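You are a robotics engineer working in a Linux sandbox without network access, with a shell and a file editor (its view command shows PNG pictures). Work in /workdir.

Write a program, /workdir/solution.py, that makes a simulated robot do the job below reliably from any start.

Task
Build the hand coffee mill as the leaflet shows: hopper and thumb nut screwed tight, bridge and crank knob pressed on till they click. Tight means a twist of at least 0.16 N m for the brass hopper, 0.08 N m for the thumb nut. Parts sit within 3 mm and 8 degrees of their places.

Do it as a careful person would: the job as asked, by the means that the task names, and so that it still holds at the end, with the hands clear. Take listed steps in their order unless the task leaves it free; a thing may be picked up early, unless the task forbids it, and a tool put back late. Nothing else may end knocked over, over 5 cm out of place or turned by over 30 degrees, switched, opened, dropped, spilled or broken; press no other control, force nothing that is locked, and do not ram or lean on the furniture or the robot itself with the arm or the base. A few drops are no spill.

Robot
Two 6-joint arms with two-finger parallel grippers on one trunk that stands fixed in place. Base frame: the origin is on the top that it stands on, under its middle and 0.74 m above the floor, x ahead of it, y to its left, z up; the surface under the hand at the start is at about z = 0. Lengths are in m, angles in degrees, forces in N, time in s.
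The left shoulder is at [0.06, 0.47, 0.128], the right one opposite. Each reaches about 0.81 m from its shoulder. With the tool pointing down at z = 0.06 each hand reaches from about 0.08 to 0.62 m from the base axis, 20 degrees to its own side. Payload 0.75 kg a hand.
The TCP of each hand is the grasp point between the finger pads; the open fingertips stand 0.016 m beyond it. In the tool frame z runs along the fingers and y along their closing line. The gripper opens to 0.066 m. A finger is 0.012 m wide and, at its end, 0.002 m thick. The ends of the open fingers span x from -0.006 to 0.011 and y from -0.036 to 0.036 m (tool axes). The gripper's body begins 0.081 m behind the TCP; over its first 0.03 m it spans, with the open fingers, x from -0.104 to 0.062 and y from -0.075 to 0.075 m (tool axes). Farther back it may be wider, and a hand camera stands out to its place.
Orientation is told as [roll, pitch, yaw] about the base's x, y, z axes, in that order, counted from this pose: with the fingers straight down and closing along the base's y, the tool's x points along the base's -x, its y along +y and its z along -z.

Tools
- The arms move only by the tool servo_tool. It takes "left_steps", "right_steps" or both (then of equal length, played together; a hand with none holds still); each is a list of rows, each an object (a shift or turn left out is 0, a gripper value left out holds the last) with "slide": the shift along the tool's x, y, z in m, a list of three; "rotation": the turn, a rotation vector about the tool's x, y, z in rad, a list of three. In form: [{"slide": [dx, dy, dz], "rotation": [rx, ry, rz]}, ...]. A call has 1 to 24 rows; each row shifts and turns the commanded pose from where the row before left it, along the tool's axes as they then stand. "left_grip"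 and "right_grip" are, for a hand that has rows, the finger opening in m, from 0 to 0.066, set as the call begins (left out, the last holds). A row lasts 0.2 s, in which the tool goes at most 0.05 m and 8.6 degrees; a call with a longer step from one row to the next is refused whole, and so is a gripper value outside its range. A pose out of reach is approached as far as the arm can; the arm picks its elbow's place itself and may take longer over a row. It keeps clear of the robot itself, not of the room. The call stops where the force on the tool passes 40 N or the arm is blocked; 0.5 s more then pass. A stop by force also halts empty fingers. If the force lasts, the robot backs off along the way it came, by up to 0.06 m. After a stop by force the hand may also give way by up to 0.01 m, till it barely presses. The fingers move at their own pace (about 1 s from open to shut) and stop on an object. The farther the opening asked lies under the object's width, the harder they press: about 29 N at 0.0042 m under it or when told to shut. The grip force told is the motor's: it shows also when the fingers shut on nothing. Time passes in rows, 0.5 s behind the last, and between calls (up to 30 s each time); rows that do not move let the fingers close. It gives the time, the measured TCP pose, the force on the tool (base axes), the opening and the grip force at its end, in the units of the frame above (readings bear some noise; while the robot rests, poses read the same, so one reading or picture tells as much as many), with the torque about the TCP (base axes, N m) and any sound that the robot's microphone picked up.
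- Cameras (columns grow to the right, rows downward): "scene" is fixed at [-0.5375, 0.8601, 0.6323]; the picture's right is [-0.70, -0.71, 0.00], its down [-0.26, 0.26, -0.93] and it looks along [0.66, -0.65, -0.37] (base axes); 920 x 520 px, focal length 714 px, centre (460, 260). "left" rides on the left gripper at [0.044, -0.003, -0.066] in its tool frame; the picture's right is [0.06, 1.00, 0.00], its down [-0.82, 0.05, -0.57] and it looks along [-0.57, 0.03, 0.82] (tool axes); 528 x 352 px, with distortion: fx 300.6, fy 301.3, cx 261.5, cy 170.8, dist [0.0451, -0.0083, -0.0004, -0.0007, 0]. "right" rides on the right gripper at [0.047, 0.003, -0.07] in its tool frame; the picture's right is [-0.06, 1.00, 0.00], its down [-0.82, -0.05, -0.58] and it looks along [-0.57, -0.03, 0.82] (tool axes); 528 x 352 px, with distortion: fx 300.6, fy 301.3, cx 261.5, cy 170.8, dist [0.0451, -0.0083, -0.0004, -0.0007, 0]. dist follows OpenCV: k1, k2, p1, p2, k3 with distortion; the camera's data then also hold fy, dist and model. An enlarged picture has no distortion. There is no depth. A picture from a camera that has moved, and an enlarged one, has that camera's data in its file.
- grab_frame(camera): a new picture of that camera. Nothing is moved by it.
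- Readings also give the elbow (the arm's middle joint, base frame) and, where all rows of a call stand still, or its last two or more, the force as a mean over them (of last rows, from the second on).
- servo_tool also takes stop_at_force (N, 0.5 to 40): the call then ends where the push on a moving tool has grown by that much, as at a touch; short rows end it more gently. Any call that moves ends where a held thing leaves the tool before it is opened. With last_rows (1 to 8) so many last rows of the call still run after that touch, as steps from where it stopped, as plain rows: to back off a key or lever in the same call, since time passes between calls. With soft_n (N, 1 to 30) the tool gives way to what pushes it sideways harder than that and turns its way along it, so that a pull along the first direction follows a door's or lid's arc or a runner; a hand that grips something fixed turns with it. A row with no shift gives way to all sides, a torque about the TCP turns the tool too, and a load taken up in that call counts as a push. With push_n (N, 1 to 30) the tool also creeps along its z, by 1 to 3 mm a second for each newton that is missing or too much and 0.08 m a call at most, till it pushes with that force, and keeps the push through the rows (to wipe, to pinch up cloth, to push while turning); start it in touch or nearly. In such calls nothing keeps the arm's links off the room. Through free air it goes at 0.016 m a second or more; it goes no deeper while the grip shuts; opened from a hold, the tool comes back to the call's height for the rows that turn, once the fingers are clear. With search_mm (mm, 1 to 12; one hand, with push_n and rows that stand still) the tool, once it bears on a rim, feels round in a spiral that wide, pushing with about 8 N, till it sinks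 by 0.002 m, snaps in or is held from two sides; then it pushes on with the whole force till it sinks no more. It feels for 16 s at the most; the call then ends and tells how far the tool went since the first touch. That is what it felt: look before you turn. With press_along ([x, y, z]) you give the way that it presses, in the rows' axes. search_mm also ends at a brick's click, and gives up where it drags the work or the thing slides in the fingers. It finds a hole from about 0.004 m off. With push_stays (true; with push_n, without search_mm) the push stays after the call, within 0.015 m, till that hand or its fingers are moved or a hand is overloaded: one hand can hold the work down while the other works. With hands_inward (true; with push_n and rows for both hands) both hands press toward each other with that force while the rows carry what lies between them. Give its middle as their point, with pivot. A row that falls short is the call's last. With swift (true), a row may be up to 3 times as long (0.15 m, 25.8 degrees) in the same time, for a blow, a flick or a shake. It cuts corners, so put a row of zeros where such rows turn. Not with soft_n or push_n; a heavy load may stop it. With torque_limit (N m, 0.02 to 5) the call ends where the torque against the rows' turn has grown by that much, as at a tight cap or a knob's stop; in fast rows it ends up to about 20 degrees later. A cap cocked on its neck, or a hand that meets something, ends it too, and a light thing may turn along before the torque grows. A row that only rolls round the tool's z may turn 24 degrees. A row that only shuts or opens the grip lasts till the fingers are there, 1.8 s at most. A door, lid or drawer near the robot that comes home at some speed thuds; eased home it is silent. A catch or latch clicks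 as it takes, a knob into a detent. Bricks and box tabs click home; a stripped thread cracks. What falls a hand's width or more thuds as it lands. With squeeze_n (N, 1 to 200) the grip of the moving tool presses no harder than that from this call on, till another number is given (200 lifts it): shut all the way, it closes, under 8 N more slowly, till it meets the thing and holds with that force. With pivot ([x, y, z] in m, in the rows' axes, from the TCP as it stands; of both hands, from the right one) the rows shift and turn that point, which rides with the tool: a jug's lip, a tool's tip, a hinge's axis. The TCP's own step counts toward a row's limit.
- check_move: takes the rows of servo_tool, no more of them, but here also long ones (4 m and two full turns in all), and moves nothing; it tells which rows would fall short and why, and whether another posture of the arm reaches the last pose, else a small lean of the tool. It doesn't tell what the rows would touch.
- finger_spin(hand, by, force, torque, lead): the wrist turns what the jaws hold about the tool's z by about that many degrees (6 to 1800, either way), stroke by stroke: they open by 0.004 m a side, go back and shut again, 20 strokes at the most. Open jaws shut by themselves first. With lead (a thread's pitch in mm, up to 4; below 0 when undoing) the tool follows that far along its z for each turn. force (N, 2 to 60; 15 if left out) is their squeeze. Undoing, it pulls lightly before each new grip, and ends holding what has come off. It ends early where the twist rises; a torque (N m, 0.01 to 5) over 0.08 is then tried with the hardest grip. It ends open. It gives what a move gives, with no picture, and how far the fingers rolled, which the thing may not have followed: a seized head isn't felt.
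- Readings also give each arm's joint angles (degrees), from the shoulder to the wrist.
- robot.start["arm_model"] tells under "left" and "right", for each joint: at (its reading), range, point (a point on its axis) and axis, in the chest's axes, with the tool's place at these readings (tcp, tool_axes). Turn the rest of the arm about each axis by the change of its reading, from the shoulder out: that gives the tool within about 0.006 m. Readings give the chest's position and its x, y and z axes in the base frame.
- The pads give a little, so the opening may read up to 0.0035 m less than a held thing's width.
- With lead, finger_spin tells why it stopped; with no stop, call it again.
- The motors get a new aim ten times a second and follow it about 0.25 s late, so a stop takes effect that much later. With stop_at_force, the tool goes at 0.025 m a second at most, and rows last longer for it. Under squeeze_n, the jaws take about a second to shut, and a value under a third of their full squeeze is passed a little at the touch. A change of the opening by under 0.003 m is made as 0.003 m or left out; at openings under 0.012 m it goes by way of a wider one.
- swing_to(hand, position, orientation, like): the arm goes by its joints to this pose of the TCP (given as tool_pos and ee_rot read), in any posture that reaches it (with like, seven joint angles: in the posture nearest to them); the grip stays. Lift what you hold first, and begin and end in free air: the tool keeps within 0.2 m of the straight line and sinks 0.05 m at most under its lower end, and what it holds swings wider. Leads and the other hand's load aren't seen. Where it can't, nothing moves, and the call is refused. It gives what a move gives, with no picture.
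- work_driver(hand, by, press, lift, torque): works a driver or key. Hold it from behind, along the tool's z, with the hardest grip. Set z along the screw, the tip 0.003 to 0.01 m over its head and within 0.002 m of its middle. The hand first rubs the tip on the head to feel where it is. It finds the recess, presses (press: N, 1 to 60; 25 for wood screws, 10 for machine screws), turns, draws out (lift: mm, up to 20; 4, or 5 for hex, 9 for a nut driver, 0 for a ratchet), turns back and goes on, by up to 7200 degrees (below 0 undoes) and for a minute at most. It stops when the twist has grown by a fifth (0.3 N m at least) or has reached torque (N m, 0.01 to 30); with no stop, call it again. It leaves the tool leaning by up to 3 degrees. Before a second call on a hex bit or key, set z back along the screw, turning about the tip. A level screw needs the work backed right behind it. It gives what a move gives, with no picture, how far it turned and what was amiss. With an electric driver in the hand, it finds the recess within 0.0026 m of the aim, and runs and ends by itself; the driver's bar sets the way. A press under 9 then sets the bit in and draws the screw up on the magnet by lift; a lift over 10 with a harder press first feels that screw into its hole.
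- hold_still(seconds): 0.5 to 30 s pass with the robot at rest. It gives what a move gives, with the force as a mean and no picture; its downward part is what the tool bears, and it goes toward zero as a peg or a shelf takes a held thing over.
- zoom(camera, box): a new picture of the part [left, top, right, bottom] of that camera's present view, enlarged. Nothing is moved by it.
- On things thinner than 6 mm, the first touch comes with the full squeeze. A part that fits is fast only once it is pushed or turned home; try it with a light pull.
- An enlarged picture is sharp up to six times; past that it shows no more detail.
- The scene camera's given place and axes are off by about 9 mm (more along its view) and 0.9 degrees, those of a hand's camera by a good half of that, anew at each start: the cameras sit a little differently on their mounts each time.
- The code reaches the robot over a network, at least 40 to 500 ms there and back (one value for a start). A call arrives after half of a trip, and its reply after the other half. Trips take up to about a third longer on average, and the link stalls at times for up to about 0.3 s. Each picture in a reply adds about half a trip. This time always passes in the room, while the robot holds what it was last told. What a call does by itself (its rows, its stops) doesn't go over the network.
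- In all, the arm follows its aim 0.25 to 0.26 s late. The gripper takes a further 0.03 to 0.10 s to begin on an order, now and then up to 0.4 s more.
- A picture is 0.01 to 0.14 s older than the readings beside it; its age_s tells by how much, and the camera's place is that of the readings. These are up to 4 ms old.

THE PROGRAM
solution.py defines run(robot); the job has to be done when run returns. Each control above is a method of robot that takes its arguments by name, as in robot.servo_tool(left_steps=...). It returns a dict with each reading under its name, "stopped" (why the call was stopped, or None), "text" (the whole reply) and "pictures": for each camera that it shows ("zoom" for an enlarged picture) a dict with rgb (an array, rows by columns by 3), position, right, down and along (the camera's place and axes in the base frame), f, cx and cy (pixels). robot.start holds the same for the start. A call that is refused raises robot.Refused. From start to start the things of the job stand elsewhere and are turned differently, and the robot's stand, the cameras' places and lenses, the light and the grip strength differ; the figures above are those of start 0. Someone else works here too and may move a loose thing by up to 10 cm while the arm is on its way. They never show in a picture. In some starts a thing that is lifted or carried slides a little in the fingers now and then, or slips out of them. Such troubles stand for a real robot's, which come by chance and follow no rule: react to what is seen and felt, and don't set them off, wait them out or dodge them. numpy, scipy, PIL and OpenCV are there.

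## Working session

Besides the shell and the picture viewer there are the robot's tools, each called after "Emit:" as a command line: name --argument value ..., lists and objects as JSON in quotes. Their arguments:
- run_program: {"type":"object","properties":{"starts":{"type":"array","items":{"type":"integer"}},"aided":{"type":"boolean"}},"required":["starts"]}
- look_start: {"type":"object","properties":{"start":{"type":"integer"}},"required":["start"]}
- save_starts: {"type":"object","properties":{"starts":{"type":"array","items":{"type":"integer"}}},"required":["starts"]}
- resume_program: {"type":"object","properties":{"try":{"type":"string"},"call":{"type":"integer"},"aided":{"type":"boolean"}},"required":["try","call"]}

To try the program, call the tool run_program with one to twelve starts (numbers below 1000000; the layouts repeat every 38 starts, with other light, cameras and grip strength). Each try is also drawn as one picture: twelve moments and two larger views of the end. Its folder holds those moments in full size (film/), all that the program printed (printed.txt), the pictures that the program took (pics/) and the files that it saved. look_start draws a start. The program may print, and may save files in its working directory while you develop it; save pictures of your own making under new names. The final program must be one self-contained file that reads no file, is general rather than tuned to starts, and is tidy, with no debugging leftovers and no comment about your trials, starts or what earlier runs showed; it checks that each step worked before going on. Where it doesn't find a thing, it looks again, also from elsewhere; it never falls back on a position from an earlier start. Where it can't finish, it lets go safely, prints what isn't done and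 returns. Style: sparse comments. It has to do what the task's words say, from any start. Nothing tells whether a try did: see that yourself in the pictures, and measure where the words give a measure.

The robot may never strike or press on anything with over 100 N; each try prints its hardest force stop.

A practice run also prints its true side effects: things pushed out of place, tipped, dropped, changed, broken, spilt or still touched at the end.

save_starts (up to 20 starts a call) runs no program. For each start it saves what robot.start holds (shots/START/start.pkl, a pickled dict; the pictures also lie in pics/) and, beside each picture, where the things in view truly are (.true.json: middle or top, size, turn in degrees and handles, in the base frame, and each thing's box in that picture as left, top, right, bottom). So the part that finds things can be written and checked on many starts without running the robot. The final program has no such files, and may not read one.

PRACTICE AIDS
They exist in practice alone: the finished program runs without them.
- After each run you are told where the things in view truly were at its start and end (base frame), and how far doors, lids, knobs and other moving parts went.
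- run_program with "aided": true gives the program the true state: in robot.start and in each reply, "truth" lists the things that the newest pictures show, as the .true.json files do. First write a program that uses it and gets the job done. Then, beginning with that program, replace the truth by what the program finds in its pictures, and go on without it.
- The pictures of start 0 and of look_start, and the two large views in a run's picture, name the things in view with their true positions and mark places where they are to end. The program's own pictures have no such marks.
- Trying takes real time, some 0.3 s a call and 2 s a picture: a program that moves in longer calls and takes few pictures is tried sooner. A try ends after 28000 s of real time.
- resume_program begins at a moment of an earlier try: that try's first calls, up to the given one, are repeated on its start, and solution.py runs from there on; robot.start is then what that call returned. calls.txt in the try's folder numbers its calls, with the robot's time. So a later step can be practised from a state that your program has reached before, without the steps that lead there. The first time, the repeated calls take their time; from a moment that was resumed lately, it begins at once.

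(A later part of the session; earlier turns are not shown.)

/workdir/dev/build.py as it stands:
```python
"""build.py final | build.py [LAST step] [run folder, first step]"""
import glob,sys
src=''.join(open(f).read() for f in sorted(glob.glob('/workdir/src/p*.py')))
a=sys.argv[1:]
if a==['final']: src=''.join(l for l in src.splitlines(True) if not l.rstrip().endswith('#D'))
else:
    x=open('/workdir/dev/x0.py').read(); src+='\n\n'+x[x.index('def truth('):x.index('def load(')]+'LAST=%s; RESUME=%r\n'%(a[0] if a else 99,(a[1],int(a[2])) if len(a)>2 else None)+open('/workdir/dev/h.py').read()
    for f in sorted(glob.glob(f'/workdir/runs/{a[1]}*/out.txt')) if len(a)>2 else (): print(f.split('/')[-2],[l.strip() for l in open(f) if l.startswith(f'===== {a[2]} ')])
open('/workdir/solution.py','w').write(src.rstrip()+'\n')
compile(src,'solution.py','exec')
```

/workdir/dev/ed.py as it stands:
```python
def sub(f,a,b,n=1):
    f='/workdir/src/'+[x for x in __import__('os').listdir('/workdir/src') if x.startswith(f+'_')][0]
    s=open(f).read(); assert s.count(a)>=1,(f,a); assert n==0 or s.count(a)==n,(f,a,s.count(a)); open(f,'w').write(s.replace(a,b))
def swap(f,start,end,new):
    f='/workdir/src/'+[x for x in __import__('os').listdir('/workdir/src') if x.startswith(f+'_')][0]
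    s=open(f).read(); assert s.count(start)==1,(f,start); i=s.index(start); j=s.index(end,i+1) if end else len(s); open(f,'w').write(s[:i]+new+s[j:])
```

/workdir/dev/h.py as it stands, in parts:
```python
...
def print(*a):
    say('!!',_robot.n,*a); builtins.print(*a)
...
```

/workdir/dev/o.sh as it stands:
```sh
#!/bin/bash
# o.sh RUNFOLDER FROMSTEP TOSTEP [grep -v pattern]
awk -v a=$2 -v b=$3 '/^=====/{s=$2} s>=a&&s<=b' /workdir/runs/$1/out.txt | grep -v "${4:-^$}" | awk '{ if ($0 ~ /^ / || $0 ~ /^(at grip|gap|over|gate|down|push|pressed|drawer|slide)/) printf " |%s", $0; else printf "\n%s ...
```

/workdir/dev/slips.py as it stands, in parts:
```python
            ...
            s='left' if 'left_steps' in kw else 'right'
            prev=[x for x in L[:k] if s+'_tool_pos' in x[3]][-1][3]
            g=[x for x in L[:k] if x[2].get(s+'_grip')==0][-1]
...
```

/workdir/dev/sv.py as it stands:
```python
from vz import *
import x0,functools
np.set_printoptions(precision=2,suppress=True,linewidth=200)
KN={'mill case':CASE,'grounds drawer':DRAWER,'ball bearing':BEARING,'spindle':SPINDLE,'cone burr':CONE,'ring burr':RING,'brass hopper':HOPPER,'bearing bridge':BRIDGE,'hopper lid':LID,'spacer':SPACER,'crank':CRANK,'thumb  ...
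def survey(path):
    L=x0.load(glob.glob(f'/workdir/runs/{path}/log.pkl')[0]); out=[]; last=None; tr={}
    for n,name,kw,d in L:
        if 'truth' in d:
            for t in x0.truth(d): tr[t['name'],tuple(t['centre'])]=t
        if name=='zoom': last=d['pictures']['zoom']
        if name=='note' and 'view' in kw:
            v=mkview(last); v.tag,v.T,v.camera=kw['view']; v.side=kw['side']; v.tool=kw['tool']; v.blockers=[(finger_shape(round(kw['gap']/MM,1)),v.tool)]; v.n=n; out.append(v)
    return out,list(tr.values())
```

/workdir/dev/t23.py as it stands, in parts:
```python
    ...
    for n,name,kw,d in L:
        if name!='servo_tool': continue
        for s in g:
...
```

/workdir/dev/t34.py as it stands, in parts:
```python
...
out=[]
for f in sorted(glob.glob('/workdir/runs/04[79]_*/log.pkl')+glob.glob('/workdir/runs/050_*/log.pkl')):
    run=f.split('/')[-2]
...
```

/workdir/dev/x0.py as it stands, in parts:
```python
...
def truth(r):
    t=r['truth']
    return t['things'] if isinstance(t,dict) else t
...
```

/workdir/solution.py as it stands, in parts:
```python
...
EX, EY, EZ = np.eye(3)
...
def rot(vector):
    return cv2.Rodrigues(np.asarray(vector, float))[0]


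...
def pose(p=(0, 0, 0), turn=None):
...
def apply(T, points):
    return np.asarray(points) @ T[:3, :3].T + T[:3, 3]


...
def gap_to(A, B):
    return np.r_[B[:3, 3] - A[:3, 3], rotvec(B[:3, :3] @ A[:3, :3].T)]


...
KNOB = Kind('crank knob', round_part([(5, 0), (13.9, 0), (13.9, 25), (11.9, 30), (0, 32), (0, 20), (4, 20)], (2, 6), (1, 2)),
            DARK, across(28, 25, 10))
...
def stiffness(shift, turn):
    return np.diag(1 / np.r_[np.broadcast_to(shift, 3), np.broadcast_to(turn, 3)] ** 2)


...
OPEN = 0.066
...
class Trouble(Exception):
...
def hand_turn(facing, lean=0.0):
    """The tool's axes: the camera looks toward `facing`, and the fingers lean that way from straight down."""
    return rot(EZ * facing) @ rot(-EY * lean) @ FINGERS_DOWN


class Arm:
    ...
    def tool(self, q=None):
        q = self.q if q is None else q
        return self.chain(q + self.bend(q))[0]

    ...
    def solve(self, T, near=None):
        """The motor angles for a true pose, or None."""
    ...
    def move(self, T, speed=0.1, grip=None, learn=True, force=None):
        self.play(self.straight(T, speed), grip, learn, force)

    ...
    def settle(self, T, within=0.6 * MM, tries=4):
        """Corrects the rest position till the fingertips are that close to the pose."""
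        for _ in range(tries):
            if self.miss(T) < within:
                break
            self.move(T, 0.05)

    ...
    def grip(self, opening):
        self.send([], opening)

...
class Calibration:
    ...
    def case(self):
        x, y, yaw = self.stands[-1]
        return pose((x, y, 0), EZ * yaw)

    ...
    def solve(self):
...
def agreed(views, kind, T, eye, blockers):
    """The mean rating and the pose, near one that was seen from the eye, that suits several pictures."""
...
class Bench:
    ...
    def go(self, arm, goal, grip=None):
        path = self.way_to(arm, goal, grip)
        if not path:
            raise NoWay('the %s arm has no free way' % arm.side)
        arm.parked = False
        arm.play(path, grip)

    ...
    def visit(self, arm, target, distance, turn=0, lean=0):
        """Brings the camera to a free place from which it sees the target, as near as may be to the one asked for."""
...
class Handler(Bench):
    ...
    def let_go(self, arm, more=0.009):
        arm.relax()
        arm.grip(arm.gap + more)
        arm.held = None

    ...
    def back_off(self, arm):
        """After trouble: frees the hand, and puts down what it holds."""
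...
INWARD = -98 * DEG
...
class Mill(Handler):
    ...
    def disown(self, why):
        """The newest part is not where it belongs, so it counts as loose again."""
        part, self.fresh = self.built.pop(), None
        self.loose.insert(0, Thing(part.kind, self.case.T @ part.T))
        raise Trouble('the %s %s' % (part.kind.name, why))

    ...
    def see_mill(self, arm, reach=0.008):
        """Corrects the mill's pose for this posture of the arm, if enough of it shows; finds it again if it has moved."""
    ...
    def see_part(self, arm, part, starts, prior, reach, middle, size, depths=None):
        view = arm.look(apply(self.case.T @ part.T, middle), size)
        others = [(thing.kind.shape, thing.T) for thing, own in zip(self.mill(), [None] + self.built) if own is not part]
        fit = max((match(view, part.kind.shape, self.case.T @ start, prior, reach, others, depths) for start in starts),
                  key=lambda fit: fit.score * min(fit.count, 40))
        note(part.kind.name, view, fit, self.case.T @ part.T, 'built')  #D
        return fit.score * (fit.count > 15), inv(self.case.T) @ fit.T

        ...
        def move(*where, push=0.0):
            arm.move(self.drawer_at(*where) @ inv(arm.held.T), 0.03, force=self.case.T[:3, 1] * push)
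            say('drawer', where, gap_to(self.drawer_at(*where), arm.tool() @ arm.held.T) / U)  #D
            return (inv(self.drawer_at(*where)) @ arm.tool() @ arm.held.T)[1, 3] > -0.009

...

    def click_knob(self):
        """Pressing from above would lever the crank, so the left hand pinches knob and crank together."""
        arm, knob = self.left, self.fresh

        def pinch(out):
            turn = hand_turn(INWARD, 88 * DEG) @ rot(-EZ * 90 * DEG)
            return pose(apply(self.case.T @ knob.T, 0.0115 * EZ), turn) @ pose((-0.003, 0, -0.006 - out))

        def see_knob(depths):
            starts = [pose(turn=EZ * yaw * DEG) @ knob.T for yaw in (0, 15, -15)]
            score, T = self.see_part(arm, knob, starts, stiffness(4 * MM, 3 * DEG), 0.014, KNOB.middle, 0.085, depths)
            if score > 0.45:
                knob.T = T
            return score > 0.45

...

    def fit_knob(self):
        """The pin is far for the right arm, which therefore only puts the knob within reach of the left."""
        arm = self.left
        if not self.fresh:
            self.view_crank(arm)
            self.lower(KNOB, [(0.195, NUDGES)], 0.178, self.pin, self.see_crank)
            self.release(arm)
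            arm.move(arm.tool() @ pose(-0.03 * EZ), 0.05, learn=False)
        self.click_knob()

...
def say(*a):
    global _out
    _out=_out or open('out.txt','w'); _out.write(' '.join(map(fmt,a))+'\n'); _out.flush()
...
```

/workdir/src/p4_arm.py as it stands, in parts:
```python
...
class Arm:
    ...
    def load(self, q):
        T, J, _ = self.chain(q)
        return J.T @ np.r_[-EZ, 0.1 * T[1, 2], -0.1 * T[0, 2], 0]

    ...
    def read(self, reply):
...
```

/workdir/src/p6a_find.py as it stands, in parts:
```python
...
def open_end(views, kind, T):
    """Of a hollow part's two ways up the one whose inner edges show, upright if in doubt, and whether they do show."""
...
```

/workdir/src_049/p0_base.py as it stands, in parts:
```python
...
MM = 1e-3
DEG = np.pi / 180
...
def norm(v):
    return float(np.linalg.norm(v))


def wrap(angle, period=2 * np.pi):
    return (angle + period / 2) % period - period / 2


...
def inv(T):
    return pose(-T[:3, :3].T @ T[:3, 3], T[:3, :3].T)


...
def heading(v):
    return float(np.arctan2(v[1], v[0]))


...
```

```bash
cd /workdir; for s in 126 131 151; do echo == $s; W=3000 dev/o.sh 050_start$s 14 14 | grep -E "^stroke [5-9]|TRUE" | cut -c1-1500; done; echo; W=700 dev/o.sh 050_start119 11 11 | cut -c1-700;  W=900 dev/o.sh 050_start119 10 10 | tail -3
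```

```text
== 126
stroke 5 False 160.1 0.136 idle 0.054 22.6 [-0.53 1.10 -0.12]
stroke 6 False 159.4 0.40 idle 0.136 21.7 [-2.0 4.0 0.7] | mean 0.31 |push 5.0 3.8 10.1 |push 5.0 -0.030 7.3 |push 5.0 -0.108 13.2 |pressed thumb nut -0.108
TRUE case [188.0 3.0] y93 t0 z0..90 | drawer [16.0 1.0] y93 t0 z14..54 | spindle [-1.00 0.00] y-152 t0 z59..188 | burr [-1.00 0.00] y39 t0 z86..106 | burr [0.00 0.00] y-143 t0 z80..106 | lid [-1.00 0.00] y81 t0 z150..161 | spacer [-1.00 0.00] y154 t2 z161..170 | crank [-2.0 39.0] y91 t2 z166..196 | hopper [0.00 0.00] y12 t0 z80..142 | bridge [0.00 0.00] y-84 t0 z136..150 | nut [-1.00 0.00] y105 t0 z178..193
== 131
stroke 5 False 160.0 0.158 idle 0.104 22.4 [-1.03 0.14 -0.95]
stroke 6 True 145.2 -0.099 idle 0.117 20.7 [-4.2 5.5 -1.5]
stroke 7 True -91.2 -0.175 idle 0.144 22.4 [1.5 -1.2 -0.7] | twist -88.2 0.139 22.4 [1.3 -2.4 0] 9.6 | twist -84.0 0.125 22.4 [1.2 -2.5 0.5] 5.4 | twist -79.9 0.125 22.4 [1.3 -2.6 1.6] 10.0 | twist -75.6 0.162 22.4 [1.1 -2.6 1.9] 8.3 | twist -71.8 0.142 22.4 [0.9 -2.4 2.3] 11.3 | twist -67.7 0.088 22.4 [0.9 -2.4 2.5] 4.1 | twist -63.8 0.084 22.4 [0.9 -2.4 2.6] 7.3 | twist -59.7 0.099 22.4 [1.0 -2.5 2.7] 11.8 | twist -56.0 0.102 22.4 [1.0 -2.5 2.7] 8.1 | twist -51.8 0.132 22.4 [0.8 -2.6 2.7] 10.6 | twist -47.9 0.095 22.4 [0.8 -2.7 2.8] 8.6 | twist -43.8 0.103 22.4 [0.8 -2.8 2.8] 9.2 | twist -40.0 0.121 22.4 [0.8 -2.8 2.8] 11.0 | twist -36.0 0.154 22.4 [0.7 -3.0 3.0] 5.1 | twist -32.2 0.189 22.4 [0.4 -3.0 3.0] 3.3 | twist -28.1 0.26 22.4 [-0.1 -3.0 3.0] 3.7 | mean 0.138 | twist -24.6 0.45 22.4 [-0.6 -2.9 3.2] 2.49 | mean 0.29 |push 5.0 6.2 1.79 |push 5.0 0.40 2.69 |push 5.0 -0.48 7.1 |pressed thumb nut -0.48
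TRUE case [198.0 2.0] y95 t0 z0..90 | drawer [16.0 1.0] y95 t0 z14..54 | spindle [0.00 0.00] y87 t0 z59..188 | burr [0.00 -1.00] y-173 t0 z80..106 | lid [0.00 0.00] y42 t0 z150..161 | spacer [0.00 0.00] y-173 t1 z161..170 | crank [1.0 39.0] y89 t2 z166..196 | hopper [0.00 0.00] y4 t0 z80..142 | bridge [0.00 0.00] y-91 t0 z136..150 | nut [0.00 0.00] y-133 t0 z178..193
== 151
stroke 5 False 160.4 0.137 idle 0.082 22.4 [-0.2 -0.5 -1.3]
stroke 6 False 160.2 0.148 idle 0.112 22.6 [-0.16 -0.23 -0.76]
stroke 7 True -121.4 -0.144 idle 0.139 22.8 [-1.06 -0.63 0.10] | twist -118.3 0.118 22.8 [-1.0 -0.8 1.8] 15.6 | twist -114.2 0.155 22.8 [-1.1 -0.7 1.7] 16.7 | twist -110.3 0.142 22.8 [-1.3 -1.1 2.1] 7.7 | twist -106.5 0.146 22.8 [-1.3 -0.9 2.1] 16.1 | twist -102.4 0.186 22.8 [-1.4 -0.9 2.3] 16.2 | twist -98.3 0.096 22.8 [-1.4 -0.8 2.6] 6.4 | twist -94.2 0.095 22.8 [-1.5 -0.9 3.5] 8.3 | twist -90.3 0.075 22.8 [-1.3 -1.2 5.4] 12.7 | twist -86.4 0.079 22.8 [-1.2 -1.1 5.5] 7.4 | twist -82.2 0.077 22.8 [-1.3 -0.9 5.1] 13.8 | twist -78.3 0.124 22.8 [-1.0 -1.1 5.9] 10.9 | twist -74.3 0.102 22.8 [-1.1 -0.9 5.9] 6.3 | twist -70.2 0.131 22.8 [-1.0 -0.9 6.0] 6.6 | twist -66.2 0.204 22.8 [-1.1 -0.8 6.2] 10.3 | twist -62.4 0.191 22.8 [-1.1 -0.6 6.1] 5.6 | twist -58.4 0.170 22.8 [-1.2 -0.6 6.2] 6.7 | twist -54.5 0.147 22.8 [-1.5 -0.2 4.8] 15.1 | twist -50.4 0.209 22.8 [-1.3 -0.7 5.5] 8.3 | twist -46.1 0.162 22.8 [-1.3 -0.4 5.3] 6.5 | twist -42.4 0.139 22.8 [-1.0 -0.6 5.4] 12.1 | twist -38.4 0.160 22.8 [-1.0 -0.6 5.4] 7.2 | twist -33.9 0.099 22.8 [-0.8 -0.8 6.0] 6.9 | twist -30.2 0.101 22.8 [-0.4 -0.9 6.3] 5.7 | twist -26.2 0.085 22.8 [-0.3 -1.1 6.4] 10.1 | twist -22.1 0.157 22.8 [-0.4 -0.9 6.2] 14.0
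stroke 8 True -132.1 -0.142 idle 0.131 22.6 [1.24 0.58 0.23] | twist -129.0 0.130 22.6 [1.6 -0.2 1.4] 14.0 | twist -125.1 0.168 22.6 [1.4 -0.4 2.2] 19.1 | twist -121.2 0.104 22.6 [1.3 -0.8 2.5] 9.1 | twist -117.3 0.135 22.6 [1.6 -1.2 2.9] 8.8 | twist -113.0 0.142 22.6 [1.7 -1.3 3.2] 10.5 | twist -109.1 0.123 22.6 [1.8 -1.5 3.4] 9.1 | twist -105.0 0.113 22.6 [1.6 -1.5 3.8] 8.9 | twist -101.2 0.075 22.6 [1.5 -1.7 4.1] 8.3 | twist -97.1 0.113 22.6 [1.3 -1.9 4.3] 6.8 | twist -92.9 0.132 22.6 [1.3 -2.1 4.6] 6.2 | twist -89.1 0.104 22.6 [1.4 -2.3 5.0] 6.7 | twist -85.0 0.129 22.6 [1.3 -2.2 5.2] 8.3 | twist -81.0 0.131 22.6 [1.2 -2.3 5.5] 6.1 | twist -77.5 0.202 22.6 [1.2 -2.3 5.6] 10.0 | twist -73.2 0.230 22.6 [1.3 -2.0 5.6] 6.3 | mean 0.066 | twist -69.2 0.189 22.6 [1.4 -1.8 5.4] 12.4 | twist -65.3 0.238 22.4 [1.7 -2.2 5.3] 8.3 | mean 0.098 | twist -61.4 0.32 22.2 [1.8 -2.8 5.3] 6.5 | mean 0.171 |push 5.0 3.4 13.8 |push 5.0 -0.57 11.2 |push 5.0 -0.57 5.5 |pressed thumb nut -0.57
TRUE case [195.0 2.0] y82 t0 z0..90 | drawer [16.0 -1.0] y83 t0 z14..54 | bearing [0.00 0.00] y78 t0 z147..155 | spindle [0.00 0.00] y-46 t0 z59..188 | burr [0.00 1.00] y-133 t0 z80..106 | lid [-1.00 1.00] y140 t0 z150..161 | spacer [-1.00 0.00] y98 t2 z161..170 | crank [8.0 38.0] y77 t2 z167..196 | hopper [0.00 0.00] y15 t0 z80..142 | nut [-1.00 0.00] y-5 t0 z178..193


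===== 11 the lid call 557 t 1872 | see#560 lid 0.80 | see#562 lid 0.79 
examined lid 0.79 0 2 lid [228.3 -396.1 14.6] 16.3
grip lid 27.2 (16.0 0.066 [32.6 -19.7 147.8 -6.1 53.9 13.1]) | see#564 lid 0.82 118 [0.42 -0.11 0.63 0.41 -0.72 0.13] |at grip [0.56 -0.01 -0.27] |gap 58.5 | held#570 lid 0.84 111 [-0.81 -0.49 -0.21 -0.08 -0.00 -0.05] | see#574 mill 0.240 119 [-1.2 7.0 -0.1 -0.1 0.2 0.0] | see#578 case 0.30 419 [-34.3 3.9 -3.5 0.8 5.1 -11.7] | see#580 case 0.53 443 | misfit 1
!! 580 Trouble: the mill was not where it had been.
grip lid 1.48 (0.00 0.066 [86.4 3.5 124.3 3.4 51.1 -2.1])
grip lid 1.59 (0.00 0.066 [75.0 2.5 125.6 3.4 50.8 6.5])
grip lid 1.58 (0.00 0.066 [82.5 -6.3 136.4 3.4 48.8 -6.0])
grip lid 1.46 (0.00 0.066 [27.2 -7.9 135.9 3.4 50.8 -1.3]) | see#590 lid 0.83 
examined lid 0.83 0 1 lid [284.0 -351.0 14.3] 0.25
grip lid 1.46 (0.00 0.066 [27.1 -8.1 136.2 3.4 50.8 -1.4]) | see#592 lid 0.83 141 [0.09 0.11 -0.78 0.04 0.05 0.00] |at grip [1.20 -0.53 1.07] |gap 57.8 | held#601 lid 0.84 133 [-0.52 -0.30 0.53 0.01 0.16 0.00] | see#604 mill 0.69 115 [1.0 -1.5 1.0 0.0 -0.1 -0.2] | held#605 lid 0.77 133 [-0.03 -0.05 -0.01 -0.14 0.01 -0.00] | built#606 spindle 0.73 50 [-0.01 0.90 0.03 0.34 0.06 0.00] |over 0.183 [0.8 -1.3 3.9 -0.2 -0.2 -0.1] |gate 0.183 0 -6.0 |down 0.163 -1.23 |down 0.149 1.41 |push 7.0 0.89 4.3 |push 7.0 0.129 14.7 |push 14.0 0.020 12.6 |push 21.0 -0.010 17.9 |pressed lid -0.010
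TRUE case [165.0 6.0] y80 t0 z0..90 | drawer [18.0 -3.0] y81 t0 z14..54 | bearing [-1.00 0.00] y139 t1 z146..155 | spindle [0.00 0.00] y-151 t0 z59..188 | burr [-1.00 0.00] y134 t0 z86..106 | lid [0.00 1.00] y109 t0 z150..161 | hopper [0.00 0.00] y-107 t0 z80..142 | bridge [0.00 0.00] y-11 t0 z136..150
examined bearing 0.94 0.77 1 bearing [194.6 249.7 5.3] 0.57
grip bearing 0.197 (0.00 0.034 [58.1 -5.0 135.6 0.5 51.2 -1.7]) | see#523 bearing 0.92 118 [0.20 -0.40 1.21 -0.08 -0.11 0.00] |at grip [0.02 -0.06 0.75] |gap 20.1 | held#531 bearing 0.92 103 [0.34 -0.23 0.05 0.10 -0.17 0.00] | see#534 mill 0.73 252 [-1.4 1.6 -0.6 0 -0.2 -0.3] | held#535 bearing 0.89 103 [0 0.0 -2.3 0.2 0.3 0.0] | built#536 spindle 0.70 67 [-0.68 1.16 0.01 -0.14 0.40 0.00] |over 0.189 [0 -0.3 3.4 -0.2 -0.1 0.0] |gate 0.189 0 -5.6 |down 0.166 2.25 |down 0.149 14.6 |push 7.0 17.9 3.9 |push 7.0 17.4 14.2 |push 14.0 17.3 13.2 |push 21.0 11.8 20.3 |push 21.0 10.9 21.4 |push 26.0 3.4 23.0 |push 26.0 0.154 24.6 |pressed bearing 0.154
TRUE case [197.0 2.0] y91 t0 z0..90 | drawer [17.0 0.0] y91 t0 z14..54 | bearing [0.00 0.00] y147 t0 z146..155 | spindle [0.00 0.00] y-143 t0 z59..188 | burr [0.00 0.00] y135 t0 z86..106 | burr [0.00 0.00] y164 t0 z80..106 | hopper [0.00 0.00] y-97 t0 z80..142 | bridge [0.00 0.00] y0 t0 z136..150
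```

```bash
cd /workdir; W=700 dev/o.sh 050_start150 3 3 | cut -c1-330 | head -50;  W=1200 dev/o.sh 050_start115 13 13 | cut -c1-1200 | head -30
```

```text
===== 3 the drawer call 183 t 919 | see#185 mill 0.82 303 [0.31 -0.43 0.17 0.23 0.11 0.23] | see#188 drawer 0.80 | knob ends [1.00 0.00] | see#191 drawer 0.71 | knob ends [1.00 0.00]
examined drawer 0.71 0 2 drawer [206.7 370.1 27.1] 8.2
grip drawer 21.7 (8.0 0.066 [29.5 -23.7 144.7 1.6 61.8 -33.3]) | see#194 drawer 0.69 122 [0.6 0.4 1.5 0.9 0.7 -0.7] |at grip [-0.02 0.36 -0.12] |gap 55.1 | held#199 drawer 0.61 135 [-0.05 -0.08 0.10 -0.53 -0.43 -0.13] | held#201 drawer 0.58 135 [-0.06 0.08 0.17 0.05 0.04 0.06] |drawer (100 2 -4 8) [-0.7 1.3 -2.0 0.3 0.3 0.1] |dr
!! 233 Trouble: the drawer does not go into its opening.
grip drawer 6.9 (0.00 0.066 [55.4 12.3 104.3 -2.2 62.4 143.5])
grip drawer 6.8 (0.00 0.066 [52.6 12.2 104.5 -2.3 62.3 -139.4])
grip drawer 5.8 (0.00 0.066 [51.8 10.7 106.7 -2.3 61.7 -100.1])
grip drawer 4.8 (0.00 0.066 [52.1 9.0 109.0 -2.3 61.1 -59.8])
grip drawer 3.7 (0.00 0.066 [53.4 7.9 110.5 -2.2 60.7 -18.5])
grip drawer 3.8 (0.00 0.066 [55.0 8.0 110.4 -2.2 60.7 23.1])
grip drawer 4.9 (0.00 0.066 [56.2 9.2 108.7 -2.2 61.2 64.2])
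grip drawer 5.9 (0.00 0.066 [56.3 10.9 106.3 -2.2 61.8 104.3])
grip drawer 6.9 (0.00 0.066 [88.6 -12.9 136.7 -2.3 55.2 -143.3])
grip drawer 5.9 (0.00 0.066 [87.2 -14.5 138.3 -2.3 55.4 -104.7])
grip drawer 4.9 (0.00 0.066 [87.5 -16.6 140.1 -2.3 55.6 -64.4])
grip drawer 4.3 (0.00 0.066 [89.6 -18.0 141.3 -2.2 55.8 -22.4])
grip drawer 4.2 (0.00 0.066 [92.3 -18.0 141.3 -2.2 55.8 20.4])
grip drawer 4.9 (0.00 0.066 [94.4 -16.6 140.1 -2.2 55.6 62.4])
grip drawer 5.8 (0.00 0.066 [94.7 -14.6 138.3 -2.2 55.4 102.7])
grip drawer 6.8 (0.00 0.066 [93.3 -12.9 136.8 -2.2 55.2 141.3])
grip drawer 6.6 (0.00 0.066 [46.0 4.4 115.2 -2.2 59.5 134.0])
grip drawer 23.8 (0.00 0.066 [44.6 6.3 112.7 -2.2 60.1 -7.4]) | see#244 mill 0.81 317 [-0.7 1.1 0.0 0.0 0 1.6] | see#246 drawer 0.78 | knob ends [0.00 1.00]
examined drawer 0.78 0 1 drawer [284.7 168.2 29.8] 0.73
grip drawer 3.7 (0.00 0.066 [53.6 8.1 110.2 -2.2 60.8 -18.2]) | see#248 drawer 0.66 170 [0.97 0.14 0.58 0.48 0.32 -0.26] |at grip [0.91 0.15 -0.46] |gap 55.1 | held#256 drawer 0.64 184 [-0.41 0.32 0.47 0.02 0.10 -0.39] | held#259 drawer 0.63 184 [-0.09 0.20 -0.16 0.25 0.24 -0.14] |drawer (100 2 -4 8) [-0.2 -0.4 -1.8 0.3 0.0 0.0]
TRUE case [195.0 -1.0] y90 t0 z0..90 | drawer [16.0 -1.0] y90 t0 z14..54

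===== 13 the crank call 640 t 2062 | see#642 crank 0.80 | see#644 crank 0.72 
examined crank 0.72 0.55 2 crank [324.3 -311.4 26.6] 5.0
grip crank 11.8 (8.0 0.022 [35.7 0.4 121.8 -3.0 56.3 127.8]) | see#646 crank 0.63 136 [-0.2 0.7 0.8 1.6 0.8 0.2] |at grip [0.39 -0.27 0.48] |gap 11.0 | held#656 crank 0.62 148 [0.10 -0.92 0.00 -0.29 -0.37 0.06] | see#659 mill 0.74 47 [0.51 -0.29 -0.71 -0.09 -0.07 0.13] | held#660 crank 0.67 148 [0.11 0.12 -0.39 0.15 -0.45 -0.01] | built#661 spindle 0.64 6 [-0.01 -0.06 0.00 0.03 -0.00 -0.00] |over 0.189 [0.5 -0.3 2.9 -0.1 0.1 0.0] |gate 0.189 0 -5.7 |over 0.178 [0 0.6 3.7 0.2 0.2 0.0] |gate 0.178 0 -0.82 |over 0.178 [-7.0 -0.8 5.1 0.2 0.2 20.1] |gate 0.178 1 -0.26 |over 0.178 [6.4 -2.7 5.0 0.0 0.2 -20.1] |gate 0.178 2 -0.60 |over 0.178 [-3.6 0.2 5.5 0.2 0.2 10.1] |gate 0.178 3 -1.22 |over 0.178 [3.5 -0.2 4.8 0.4 0.2 -10.2] |gate 0.178 4 -1.42 |over 0.178 [-10.1 -1.0 5.3 0.3 0.1 30.1] |gate 0.178 5 -1.47 |over 0.178 [9.3 -4.4 6.3 0.2 0.1 -30.0] |gate 0.178 6 -3.1
!! 688 Trouble: the crank does not go on.
grip crank 11.3 (8.0 0.022 [90.5 -1.0 127.2 -8.9 52.0 96.4])
grip crank 10.2 (8.0 0.022 [88.2 -6.3 133.5 -7.1 45.5 53.4])
grip crank 8.5 (8.0 0.022 [81.6 -8.8 136.2 0.6 42.3 2.0])
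grip crank 10.1 (8.0 0.022 [74.9 -6.6 133.8 8.5 45.1 -49.9])
grip crank 11.3 (8.0 0.022 [72.1 -1.4 127.7 10.8 51.5 -93.5])
grip crank 12.1 (8.0 0.022 [73.9 3.8 121.0 8.3 57.8 -129.9])
grip crank 12.8 (8.0 0.022 [78.4 7.0 116.6 3.7 61.6 -162.8])
grip crank 14.5 (8.0 0.022 [83.9 7.2 116.5 -1.5 61.7 165.2])
grip crank 12.1 (8.0 0.022 [88.5 4.2 120.5 -6.2 58.2 132.4])
grip crank 11.6 (8.0 0.022 [100.6 -7.9 135.3 -8.7 52.2 106.5])
grip crank 10.7 (8.0 0.022 [99.3 -14.0 141.5 -8.2 46.5 65.2])
grip crank 12.1 (8.0 0.022 [92.2 -17.9 145.0 -1.5 42.9 13.9])
grip crank 11.6 (8.0 0.022 [83.4 -16.5 143.8 7.4 44.2 -40.7])
grip crank 11.2 (8.0 0.022 [79.0 -11.0 138.5 10.9 49.3 -86.9])
grip crank 12.0 (8.0 0.022 [80.3 -5.2 132.2 9.1 54.9 -124.2])
grip crank 12.6 (8.0 0.022 [85.2 -1.3 127.6 4.8 58.7 -156.8])
grip crank 30.7 (8.0 0.022 [91.5 -0.5 126.6 -0.4 59.5 172.3])
grip crank 12.2 (8.0 0.022 [97.3 -2.9 129.5 -5.3 57.1 140.8]) | see#699 crank 0.68 | see#701 crank 0.66 
examined crank 0.66 0.250 2 crank [106.0 -168.1 12.8] 0.30
grip crank 8.5 (8.0 0.022 [81.5 -8.4 135.8 0.6 42.3 1.8]) | see#703 crank 0.65 155 [0.30 -0.71 0.64 -0.26 -0.05 0.01] |at grip [0.09 0.25 0.75] |gap 11.0 | held#710 crank 0.67 167 [-0.14 -0.40 0.29 -0.19 -0.77 -0.48] | see#713 mill 0.71 48 [0.57 -0.06 -0.49 -0.07 -0.13 0.06] | held#714 crank 0.71 156 [-0.06 0.06 -0.03 0.57 0.77 0.13] | built#715 spindle 0.60 6 [-0.10 0.19 0.00 -0.11 -0.06 0.00] |over 0.189 [0.3 0.2 3.1 0.2 0.0 0.2] |gate 0.189 0 -8.0 |over 0.178 [0.1 0.4 2.6 0.1 0.1 0.1] |gate 0.178 0 -6.1 |down 0.168 1.38 | see#728 mill 0.56 277 [0.11 0.57 -0.50 0.23 -0.02 0.31] |push 7.0 0.85 11.3 |push 7.0 0.72 11.5 |push 14.0 0.51 13.6 |push 21.0 0.47 21.1 |pressed crank 0.47
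TRUE case [201.0 6.0] y84 t0 z0..90 | drawer [16.0 -2.0] y84 t0 z14..54 | spindle [0.00 0.00] y-155 t0 z59..188 | burr [-1.00 -1.00] y114 t0 z86..106 | burr [0.00 0.00] y-137 t0 z80..106 | lid [0.00 0.00] y59 t0 z150..161 | spacer [0.00 0.00] y-73 t0 z161..170 | crank [3.0 39.0] y85 t7 z160..197 | hopper [0.00 0.00] y-44 t0 z80..142 | bridge [0.00 0.00] y-60 t0 z136..150
```

```bash
cd /workdir/dev; cat > t39.py <<'E'
from sv import *
import re
for f in sorted(glob.glob('/workdir/runs/049_*/log.pkl')+glob.glob('/workdir/runs/050_*/log.pkl')):
    run=f.split('/')[-2]; txt=open(f.replace('log.pkl','out.txt')).read()
    m=re.search(r'===== 15 the crank knob call (\d+)',txt)
    if not m: continue
    n0=int(m[1]); out=[]; mill=None; last=None
    for n,name,kw,d in x0.load(f):
        if n<n0: continue
        if name=='zoom': last=d
        if name=='note' and 'view' in kw:
            k,T,cam=kw['view']
            if k=='mill': mill=T
            if kw['tag']=='built' and k=='crank knob':
                L=inv(mill)@T; tr={t['name']:t for t in x0.truth(last)}
                e=''
                if 'crank knob' in tr and 'mill case' in tr:
                    v=np.array(tr['crank knob']['centre'])-tr['mill case']['centre']; e='true %.1f'%(wrap(heading(v)-tr['mill case']['yaw']*DEG)/DEG)
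                out.append('%d %.1f r%.0f %s'%(n,heading(L[:3,3])/DEG,norm(L[:2,3])/MM,e))
    l=[l for l in txt.splitlines() if l.startswith('TRUE')][-1]
    c=re.search(r'TRUE case \[[^\]]*\] y(-?\d+)',l); k=re.search(r'\| crank \[[^\]]*\] y(-?\d+)',l)
    print(run,out,'end',int(k[1])-int(c[1]))
E
python3 t39.py; grep -n "def settle" -A22 ../src/p4*.py; grep -n "def move" -A22 ../src/p4*.py;  grep -n "def learn" -A22 ../src/p4*.py
```

```text
049_start101 ['1081 -2.0 r79 true -2.2', '1084 -1.9 r78 true -2.2'] end -3
049_start102 ['886 -4.4 r80 true -4.4', '888 -6.6 r80 true -4.4'] end 0
049_start104 ['997 -0.1 r78 true 0.5', '1000 0.3 r78 true 0.5'] end 0
049_start105 ['930 -1.0 r79 true -0.9', '933 -1.2 r78 true -0.9'] end -1
049_start106 ['856 -3.4 r79 true -3.4', '859 -3.4 r77 true -3.4'] end -2
049_start107 ['1284 -1.7 r78 true -2.5', '1287 -0.8 r78 true -2.5'] end -3
049_start111 ['1068 -1.2 r80 true -1.9', '1071 -1.9 r77 true -1.9'] end -2
049_start94 ['1024 1.3 r79 true 1.0', '1027 2.2 r79 true 1.0'] end 1
049_start95 ['890 -4.7 r78 true -4.9', '893 -4.9 r77 true -4.9'] end -3
049_start97 ['1000 -3.4 r78 true -3.7', '1003 -1.3 r78 true -3.7'] end -4
049_start98 ['890 -4.7 r77 true -5.4', '893 -4.3 r77 true -5.4'] end -3
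049_start99 ['851 -3.9 r79 true -3.7', '854 -6.3 r78 true -3.7'] end 0
050_start115 ['964 -3.9 r78 true -2.9', '967 -3.3 r77 true -2.9'] end -3
050_start117 ['938 0.9 r77 true 1.4', '941 -0.6 r78 true 1.4'] end 1
050_start119 ['947 1.8 r79 true 2.1', '950 -1.5 r80 true 2.1'] end 2
050_start120 ['1098 -3.8 r78 true -4.1', '1101 -2.9 r78 true -4.1'] end -3
050_start124 ['934 -7.0 r78 true -7.7', '937 -5.3 r77 true -7.7'] end -7
050_start126 ['854 -1.0 r79 true -0.8', '856 -2.6 r77 true -0.8'] end -1
050_start130 ['901 -9.1 r78 true -9.2', '904 -8.3 r78 true -9.2'] end -5
050_start131 ['939 -6.0 r78 true -6.5', '942 -6.1 r78 true -6.5'] end -5
050_start150 ['953 -8.8 r79 true -8.3', '956 -8.4 r77 true -8.3'] end -2
050_start151 ['904 -5.9 r79 true -5.2', '907 -4.0 r78 true -5.2'] end -4
236:    def settle(self, T, within=0.6 * MM, tries=4):
237-        """Corrects the rest position till the fingertips are that close to the pose."""
238-        for _ in range(tries):
239-            if self.miss(T) < within:
240-                break
241-            self.move(T, 0.05)
242-
243-    def miss(self, T):
244-        gap = gap_to(self.tool(), T)
245-        return max(norm(gap[:3] * (1, 1, 0.6)), 0.06 * norm(gap[3:]))
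246-
247-    def grip(self, opening):
248-        self.send([], opening)
249-
250-    def look(self, target=None, size=None):
251-        """A picture that just holds a ball of that size at the target; else the whole view."""
252-        f, centre, full = self.lens
253-        box = np.r_[0, 0, full]
254-        if target is not None:
255-            p = apply(inv(self.tool() @ self.mount), target)
256-            half = np.clip(f * size / 2 / max(p[2], 0.02), full[1] / 12, full[1] / 2) * np.array([full[0] / full[1], 1])
257-            middle = np.clip(centre + f * p[:2] / max(p[2], 0.02), half, full - half)
258-            box = np.r_[middle - half, middle + half]
214:    def move(self, T, speed=0.1, grip=None, learn=True, force=None):
215-        self.play(self.straight(T, speed), grip, learn, force)
216-
217-    def relax(self):
218-        self.play([self.q], learn=False)
219-
220-    def roll(self, to, push=0.0, posture=None, **options):
221-        """Turns the last joint alone, while the hand pushes down."""
222-        posture = self.q if posture is None else posture
223-        down = self.solve(shifted(self.tool(posture), -2 * MM * EZ), posture) - posture
224-        lag = np.clip(down / (0.1 * DEG), -1, 1) * (push > 0) * (0, 1, 1, 0, 1, 0)
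225-        lag[5] = np.sign(to - self.q[5])
226-        angles = np.r_[np.linspace(self.q[5], to, int(abs(to - self.q[5]) / (8 * DEG)) + 2)[1:], [to] * 4]
227-        return self.send([self.aim_for(np.r_[posture[:5], angle], lag, -EZ * push) for angle in angles], **options)
228-
229-    def mean_twist(self):
230-        twists = []
231-        for _ in range(3):
232-            self.read(self.robot.hold_still(seconds=0.5))
233-            twists.append(self.twist)
234-        return np.mean(twists)
235-
236-    def settle(self, T, within=0.6 * MM, tries=4):
182:    def learn(self, start, goal, lag):
183-        """Updates each joint's sag and friction from where it came to rest, unless that was against something."""
184-        miss = self.q - goal
185-        if self.force > 18:
186-            return
187-        if self.lost or abs(miss).max() > 1.4 * DEG:
188-            self.aim, self.lost = self.chain(self.aim_for(self.q, 0))[0], False
189-            return
190-        stirred = np.maximum(abs(goal - start), abs(self.q - start)) > 0.1 * DEG
191-        for j in np.flatnonzero(stirred & (abs(lag) > 0.99)):
192-            doubt = self.drift_doubt[j] + np.diag([0.04 * DEG + min(0.01 * abs(goal - start).max(), 0.12 * DEG), 0.015 * DEG]) ** 2
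193-            h = np.array([1, -lag[j]])
194-            gain = doubt @ h / (h @ doubt @ h + JITTER[j] ** 2)
195-            self.drift[j] += gain * miss[j]
196-            self.drift_doubt[j] = doubt - np.outer(gain, h @ doubt)
197-
198-    @staticmethod
199-    def timing(rows):
200-        n = int(np.ceil(rows + min(2.0, 1.5 * rows)))
201-        speed = np.minimum(np.minimum(np.arange(n) + 0.5, n - 0.5 - np.arange(n)), 2.5)
202-        return np.cumsum(speed) / speed.sum()
203-
204-    def straight(self, T, speed):
```

```bash
cd /workdir/dev; cat slips.py; cat > t40.py <<'E'
from sv import *
import re
for f in sorted(glob.glob('/workdir/runs/04[4-9]_*/log.pkl')+glob.glob('/workdir/runs/050_*/log.pkl')):
    run=f.split('/')[-2]; txt=open(f.replace('log.pkl','out.txt')).read()
    ev=[(int(m[1]),m[2],m.start()) for m in re.finditer(r'!! (\d+) Trouble: the (left|right) arm stopped[^\n]*left the tool',txt)]
    if not ev: continue
    L=x0.load(f)
    for n,side,at in ev:
        step=re.findall(r'===== \d+ (.*?) call',txt[:at])[-1]
        if 'case' in step: continue
        d=[d for k,name,kw,d in L if k<=n and name=='servo_tool'][-1]
        m=re.search(r'examined [a-z ]+ [\d.]+ [\d.]+ \d ([a-z ]+) (\[[^\]]*\]) ([\d.]+)',txt[at:])
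        print(run,n,step,np.round(np.array(d[side+'_tool_pos'])*1000),'->',m and m.groups())
E
python3 t40.py
```

```text
import x0,glob,sys,numpy as np
for r in sorted(glob.glob(f'/workdir/runs/{sys.argv[1]}_*')):
    L=[x for x in x0.load(r+'/log.pkl')]; held=None
    for k,(n,name,kw,d) in enumerate(L):
        if name=='note' and kw.get('tag')=='held': held=(kw['view'][0],n)
        if 'left the tool' in d.get('text',''):
            s='left' if 'left_steps' in kw else 'right'
            prev=[x for x in L[:k] if s+'_tool_pos' in x[3]][-1][3]
            g=[x for x in L[:k] if x[2].get(s+'_grip')==0][-1]
            print(r[-7:],n,s,held,'grip@',g[0],'dt',round(d['time']-g[3]['time']),'at',g[3][s+'_tool_pos'],'from',prev[s+'_tool_pos'],'to',d[s+'_tool_pos'],len(kw[s+'_steps']),d['stopped'][:18],'gap',d[s+'_finger_gap'],'thud' in d['text'])
044_start44 416 the cone burr [515. 178.  50.] -> ('cone burr', '[515.5 172.5 14.4]', '33.5')
044_start44 441 the cone burr [411. 153.  79.] -> ('cone burr', '[438.0 159.3 18.6]', '0.39')
044_start44 695 the lid [194.  -5. 216.] -> None
044_start65 793 the thumb nut [197.  91. 178.] -> ('thumb nut', '[193.4 -154.4 8.7]', '0.83')
044_start72 604 the lid [191.  13. 203.] -> ('spacer', '[206.7 -282.0 14.3]', '0.227')
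044_start72 1161 the thumb nut [187.  14. 208.] -> ('crank knob', '[371.5 -172.0 24.7]', '0.28')
047_start91 664 the thumb nut [ 374. -338.  173.] -> ('thumb nut', '[361.9 -219.2 20.3]', '89.3')
049_start105 421 the hopper [317.  96. 174.] -> ('hopper', '[421.1 110.9 40.3]', '0.87')
049_start105 437 the hopper [295.  94. 159.] -> ('hopper', '[402.2 108.2 40.5]', '0.91')
049_start106 168 the drawer [258. 247. 165.] -> ('drawer', '[224.0 304.5 28.4]', '0.92')
050_start115 294 the cone burr [304.  98. 150.] -> ('cone burr', '[313.0 118.7 12.5]', '89.9')
050_start130 652 the crank [ 308. -204.   52.] -> ('crank', '[318.0 -219.4 25.6]', '6.1')
050_start131 398 the ring burr [299.  65. 156.] -> ('ring burr', '[345.3 93.9 12.0]', '0.46')
050_start147 567 the hopper [280. 131. 174.] -> ('hopper', '[256.3 100.0 31.6]', '0.30')
```

```bash
cd /workdir/dev; python3 - <<'E'
from ed import *
swap('p9','    def click_knob(','    def fit_knob(','''    def see_knob(self, arm, depths=None):
        knob = self.fresh
        starts = [pose(turn=EZ * yaw * DEG) @ knob.T for yaw in (0, 15, -15)]
        score, T = self.see_part(arm, knob, starts, stiffness(4 * MM, 3 * DEG), 0.014, KNOB.middle, 0.085, depths)
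        if score > 0.45:
            knob.T = T
        return score > 0.45

    def click_knob(self):
        """Pressing from above would lever the crank, so the left hand pinches knob and crank together. It also lines them up."""
        arm, knob = self.left, self.fresh

        def pinch(out):
            turn = hand_turn(INWARD, 88 * DEG) @ rot(-EZ * 90 * DEG)
            return pose(apply(self.case.T @ knob.T, 0.0115 * EZ), turn) @ pose((-0.003, 0, -0.006 - out))

        for again in range(3):
            knob.T = pose((*knob.T[:2, 3], 0.178))
            self.visit(arm, apply(self.case.T, (0.04, 0, 0.18)), 0.18, 0, 15)
            self.see_mill(arm)
            seen = self.see_knob(arm)
            astray = heading(knob.T[:3, 3]) * seen
            say('astray', astray / DEG)  #D
            if again and abs(astray) < 4 * DEG:
                return
            self.go(arm, arm.solve(pinch(0.045)), OPEN)
            if not (self.see_knob(arm, (1,)) or seen or arm.clicked):
                knob.T[2, 3] = 0
                self.disown('is not on its pin')
            arm.settle(pinch(0.03), MM, 2)
            arm.move(pinch(0), 0.04)
            arm.settle(pinch(0), 0.7 * MM, 3)
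            arm.grip(0)
            arm.grip(None)
            say('pinch', arm.gap / MM, arm.clicked)  #D
            if abs(astray) > 2 * DEG:
                knob.T = pose(turn=-astray * EZ) @ knob.T
                arm.settle(pinch(0), 1.3 * MM, 3)
                say('lined', gap_to(pinch(0), arm.tool())[:3] / MM, arm.force)  #D
            self.let_go(arm, OPEN)
            self.back_off(arm)
            if not arm.clicked:
                raise Trouble('the knob has not clicked')

''')
E
cd ..; python3 dev/build.py 99; python3 -m pyflakes solution.py 2>/dev/null | head; python3 -c "import ast;ast.parse(open('solution.py').read())"; cat src/p4*.py | sed -n 1,181p
```

```text
# ---------------------------------------------------------------- one arm

FINGERS_DOWN = np.diag([-1.0, 1.0, -1.0])
OPEN = 0.066
TIP = 0.016
SAG = np.array([0, 2.5, 1.95, 6.4, 2.05, 0]) * DEG
PLAY = np.array([0.25, 0.12, 0.1, 0.12, 0.06, 0.32]) * DEG
LOADED_PLAY = np.array([0, 1.2, 1.1, 0, 0, 0]) * DEG
JITTER = np.array([0.07, 0.12, 0.22, 0.2, 0.25, 0.2]) * DEG
GAIN = np.array([43, 265, 227, 10.4, 37, 10.4])
ERROR_SIZES = np.r_[np.array([1.5, 1.2, 1.2, 4, 4, 4]) * DEG, [4 * MM] * 3, [0.45 * DEG] * 3, np.array([1.0, 1.5, 2.0, 2.0]) * DEG]


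class Trouble(Exception):
    pass


class Overload(Trouble):
    pass


class NoWay(Trouble):
    pass


def hand_turn(facing, lean=0.0):
    """The tool's axes: the camera looks toward `facing`, and the fingers lean that way from straight down."""
    return rot(EZ * facing) @ rot(-EY * lean) @ FINGERS_DOWN


class Arm:
    """Kinematics and motion. Poses are true ones: the errors learnt from pictures are taken into account."""

    def __init__(self, robot, side):
        self.robot, self.side = robot, side
        self.sign = 1 if side == 'left' else -1
        start, used = robot.start, [0, 1, 3, 4, 5, 6]
        model = start['arm_model'][side]
        chest = pose(start['chest position'], squared_up(np.transpose(start['chest axes'])))
        self.q0 = np.array(model['at'])[used] * DEG
        self.limits = np.array(model['range'])[used] * DEG
        self.pivots = apply(chest, np.array(model['point'])[used])
        self.axes = unit(np.array(model['axis'])[used]) @ chest[:3, :3].T
        self.home = chest @ pose(model['tcp'], squared_up(np.transpose(model['tool_axes'])))
        self.shoulder = self.pivots[1]
        picture = start['pictures'][side]
        self.told_mount = inv(self.home) @ View(picture).told
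        self.lens = picture['f'], np.array([picture['cx'], picture['cy']]), np.array(picture['rgb'].shape[1::-1])
        self.errors = np.zeros(16)
        self.q, self.gap, self.twist, self.force = self.q0.copy(), start[side + '_finger_gap'], 0.0, 0.0
        self.lag = np.zeros(6)
        self.drift = np.zeros((6, 2))
        self.drift_doubt = np.tile(np.diag([0.25, 0.1]) ** 2 * DEG ** 2, (6, 1, 1))
        self.aim = self.chain(self.q - SAG * self.load(self.q))[0]
        self.held, self.dropped, self.width = None, None, 0.0
        self.lost, self.clicked, self.parked, self.busy = False, False, False, False

    def chain(self, q):
        R, t = np.eye(3), np.zeros(3)
        axes, pivots = np.empty((6, 3)), np.empty((6, 3))
        for j in range(6):
            axes[j], pivots[j] = R @ self.axes[j], R @ self.pivots[j] + t
            R = R @ rot(self.axes[j] * (q[j] - self.q0[j]))
            t = pivots[j] - R @ self.pivots[j]
        T = pose(t, R) @ self.home
        return T, np.vstack([np.cross(axes, T[:3, 3] - pivots).T, axes.T]), pivots

    def load(self, q):
        T, J, _ = self.chain(q)
        return J.T @ np.r_[-EZ, 0.1 * T[1, 2], -0.1 * T[0, 2], 0]

    def bend(self, q):
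        return self.errors[:6] + np.r_[0, self.errors[12:], 0] * self.load(q)

    def tool(self, q=None):
        q = self.q if q is None else q
        return self.chain(q + self.bend(q))[0]

    @property
    def mount(self):
        return self.told_mount @ pose(self.errors[6:9], self.errors[9:12])

    def invert(self, T, q):
        q = q.copy()
        for _ in range(25):
            now, J, _ = self.chain(q)
            miss = gap_to(now, T)
            if abs(miss).max() < 1e-6:
                return q
            step = np.linalg.solve(J.T @ J + 1e-7 * np.eye(6), J.T @ miss)
            q += step / max(1, abs(step).max() / 0.5)
        return None

    def solve(self, T, near=None):
        """The motor angles for a true pose, or None."""
        if near is None:
            wrist = T[:3, 3] - 0.2 * T[:3, 2] - self.shoulder
            if norm(wrist) > 0.6:
                return None
            near = np.array([0, 0, 100, 0, 75, 0]) * DEG
            near[0] = wrap(self.q0[0] + self.axes[0, 2] * (heading(wrist) - heading(self.pivots[4] - self.shoulder)))
            seed = self.chain(near)[0]
            near[5] = rotvec(seed.T[:3, :3] @ rot(turn_between(T[:3, 2], seed[:3, 2])) @ T[:3, :3])[2] * (self.axes[5] @ self.home[:3, 2])
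            q = self.solve(T, near)
            if q is not None and q[4] + self.errors[4] < 0:
                q = self.solve(T, np.r_[q[:3], q[3] + np.pi, -q[4] - 2 * self.errors[4], q[5] + np.pi])
            return None if q is None else wrap(q)
        q = self.invert(T, near + self.bend(near))
        return None if q is None else q - self.bend(q - self.errors[:6])

    def room(self, q):
        """The least angle left to a joint's end or to a stretched or flipped posture."""
        if q is None:
            return -1.0
        return float(min((q - self.limits[:, 0]).min(), (self.limits[:, 1] - q).min(), q[2] - 27 * DEG, 156 * DEG - q[2], q[4] - 12 * DEG))

    def read(self, reply):
        side = self.side
        if side + '_tool_pos' in reply:
            turn = Rotation.from_euler('xyz', reply[side + '_ee_rot'], degrees=True).as_matrix() @ FINGERS_DOWN
            q = np.array(reply[side + '_joint angles'])[[0, 1, 3, 4, 5, 6]] * DEG
            fine = self.invert(pose(reply[side + '_tool_pos'], turn), q)
            self.q = fine if fine is not None and abs(fine - q).max() < DEG else q
            self.gap, self.twist = reply[side + '_finger_gap'], -np.array(reply[side + '_torque']) @ turn[:, 2]
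            self.force = norm(reply[side + '_ft_force'])
            self.clicked |= 'snap' in reply['text'] or 'click' in reply['text']

    def aim_for(self, q, lag, force=None):
        """What to command for the motors to rest at q, pushing with a force."""
        push = 0 if force is None else self.chain(q)[1][:3].T @ force / GAIN
        load = self.load(q)
        return q - SAG * load - self.drift[:, 0] + (PLAY + LOADED_PLAY * abs(load) + self.drift[:, 1]) * lag + push

    def send(self, aims, grip=None, **options):
        """Plays commanded joint angles, one a row. True if the torque limit ended it; any other stop is trouble."""
        rows = []
        for q in aims:
            T = self.chain(q)[0]
            first, gap = self.aim, gap_to(self.aim, T)
            parts = int(max(norm(gap[:3]) / 0.048, norm(gap[3:]) / (8.3 * DEG))) + 1
            for k in range(1, parts + 1):
                goal = nudged(first, gap * k / parts)
                step, self.aim = inv(self.aim) @ goal, goal
                rows.append({'slide': step[:3, 3].tolist(), 'rotation': rotvec(step).tolist()})
        if grip is not None:
            options[self.side + '_grip'] = float(np.clip(grip, 0, OPEN))
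        rows = rows or [{'slide': [0.0, 0.0, 0.0]}]
        for first in range(0, len(rows), 24):
            reply = self.robot.servo_tool(**{self.side + '_steps': rows[first:first + 24]}, **options)
            options.pop(self.side + '_grip', None)
            self.read(reply)
            if reply['stopped'] or 'short' in reply['text']:
                tight = 'torque grew' in reply['text']
                self.aim, self.lag, self.lost = self.chain(self.q if tight else self.aim_for(self.q, 0))[0], np.zeros(6), True
                if tight:
                    return True
                if 'left the tool' in reply['text']:
                    if not self.held:
                        reached = min(range(len(aims)), key=lambda k: norm(aims[k] - self.q), default=0)
                        return self.send(aims[reached:], **options)
                    self.lose()
                error = Overload if 'force on the tool passed' in reply['text'] else Trouble
                raise error('the %s arm %s' % (self.side, (reply['stopped'] or 'fell short').split(';')[0]))
        return False

    def lose(self):
        self.dropped, self.held = Thing(self.held.kind, self.tool() @ self.held.T), None

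    def play(self, path, grip=None, learn=True, force=None):
        """Follows motor angles, leading each joint by its friction, and then takes the lead off so that it rests."""
        aims, before, start = [], self.q, self.q
        for q in path:
            self.lag = np.clip(self.lag + (q - before) / (0.03 * DEG), -1, 1)
            aims.append(self.aim_for(q, self.lag, force))
            before = q
        lag, self.lag = self.lag, np.zeros(6)
        self.send(aims + aims[-1:] * 2 + [self.aim_for(before, self.lag, force)], grip)
        if learn and force is None:
            self.learn(start, before, lag)
```

```bash
cd /workdir
grep -n "truth" solution.py | head
```

```text
2479:def truth(r):
2480:    t=r['truth']
2530:    if 'truth' not in _robot.start: return
2531:    seen=[t for t in truth(_robot.r.grab_frame(camera='scene'))]; _robot.n+=1
```

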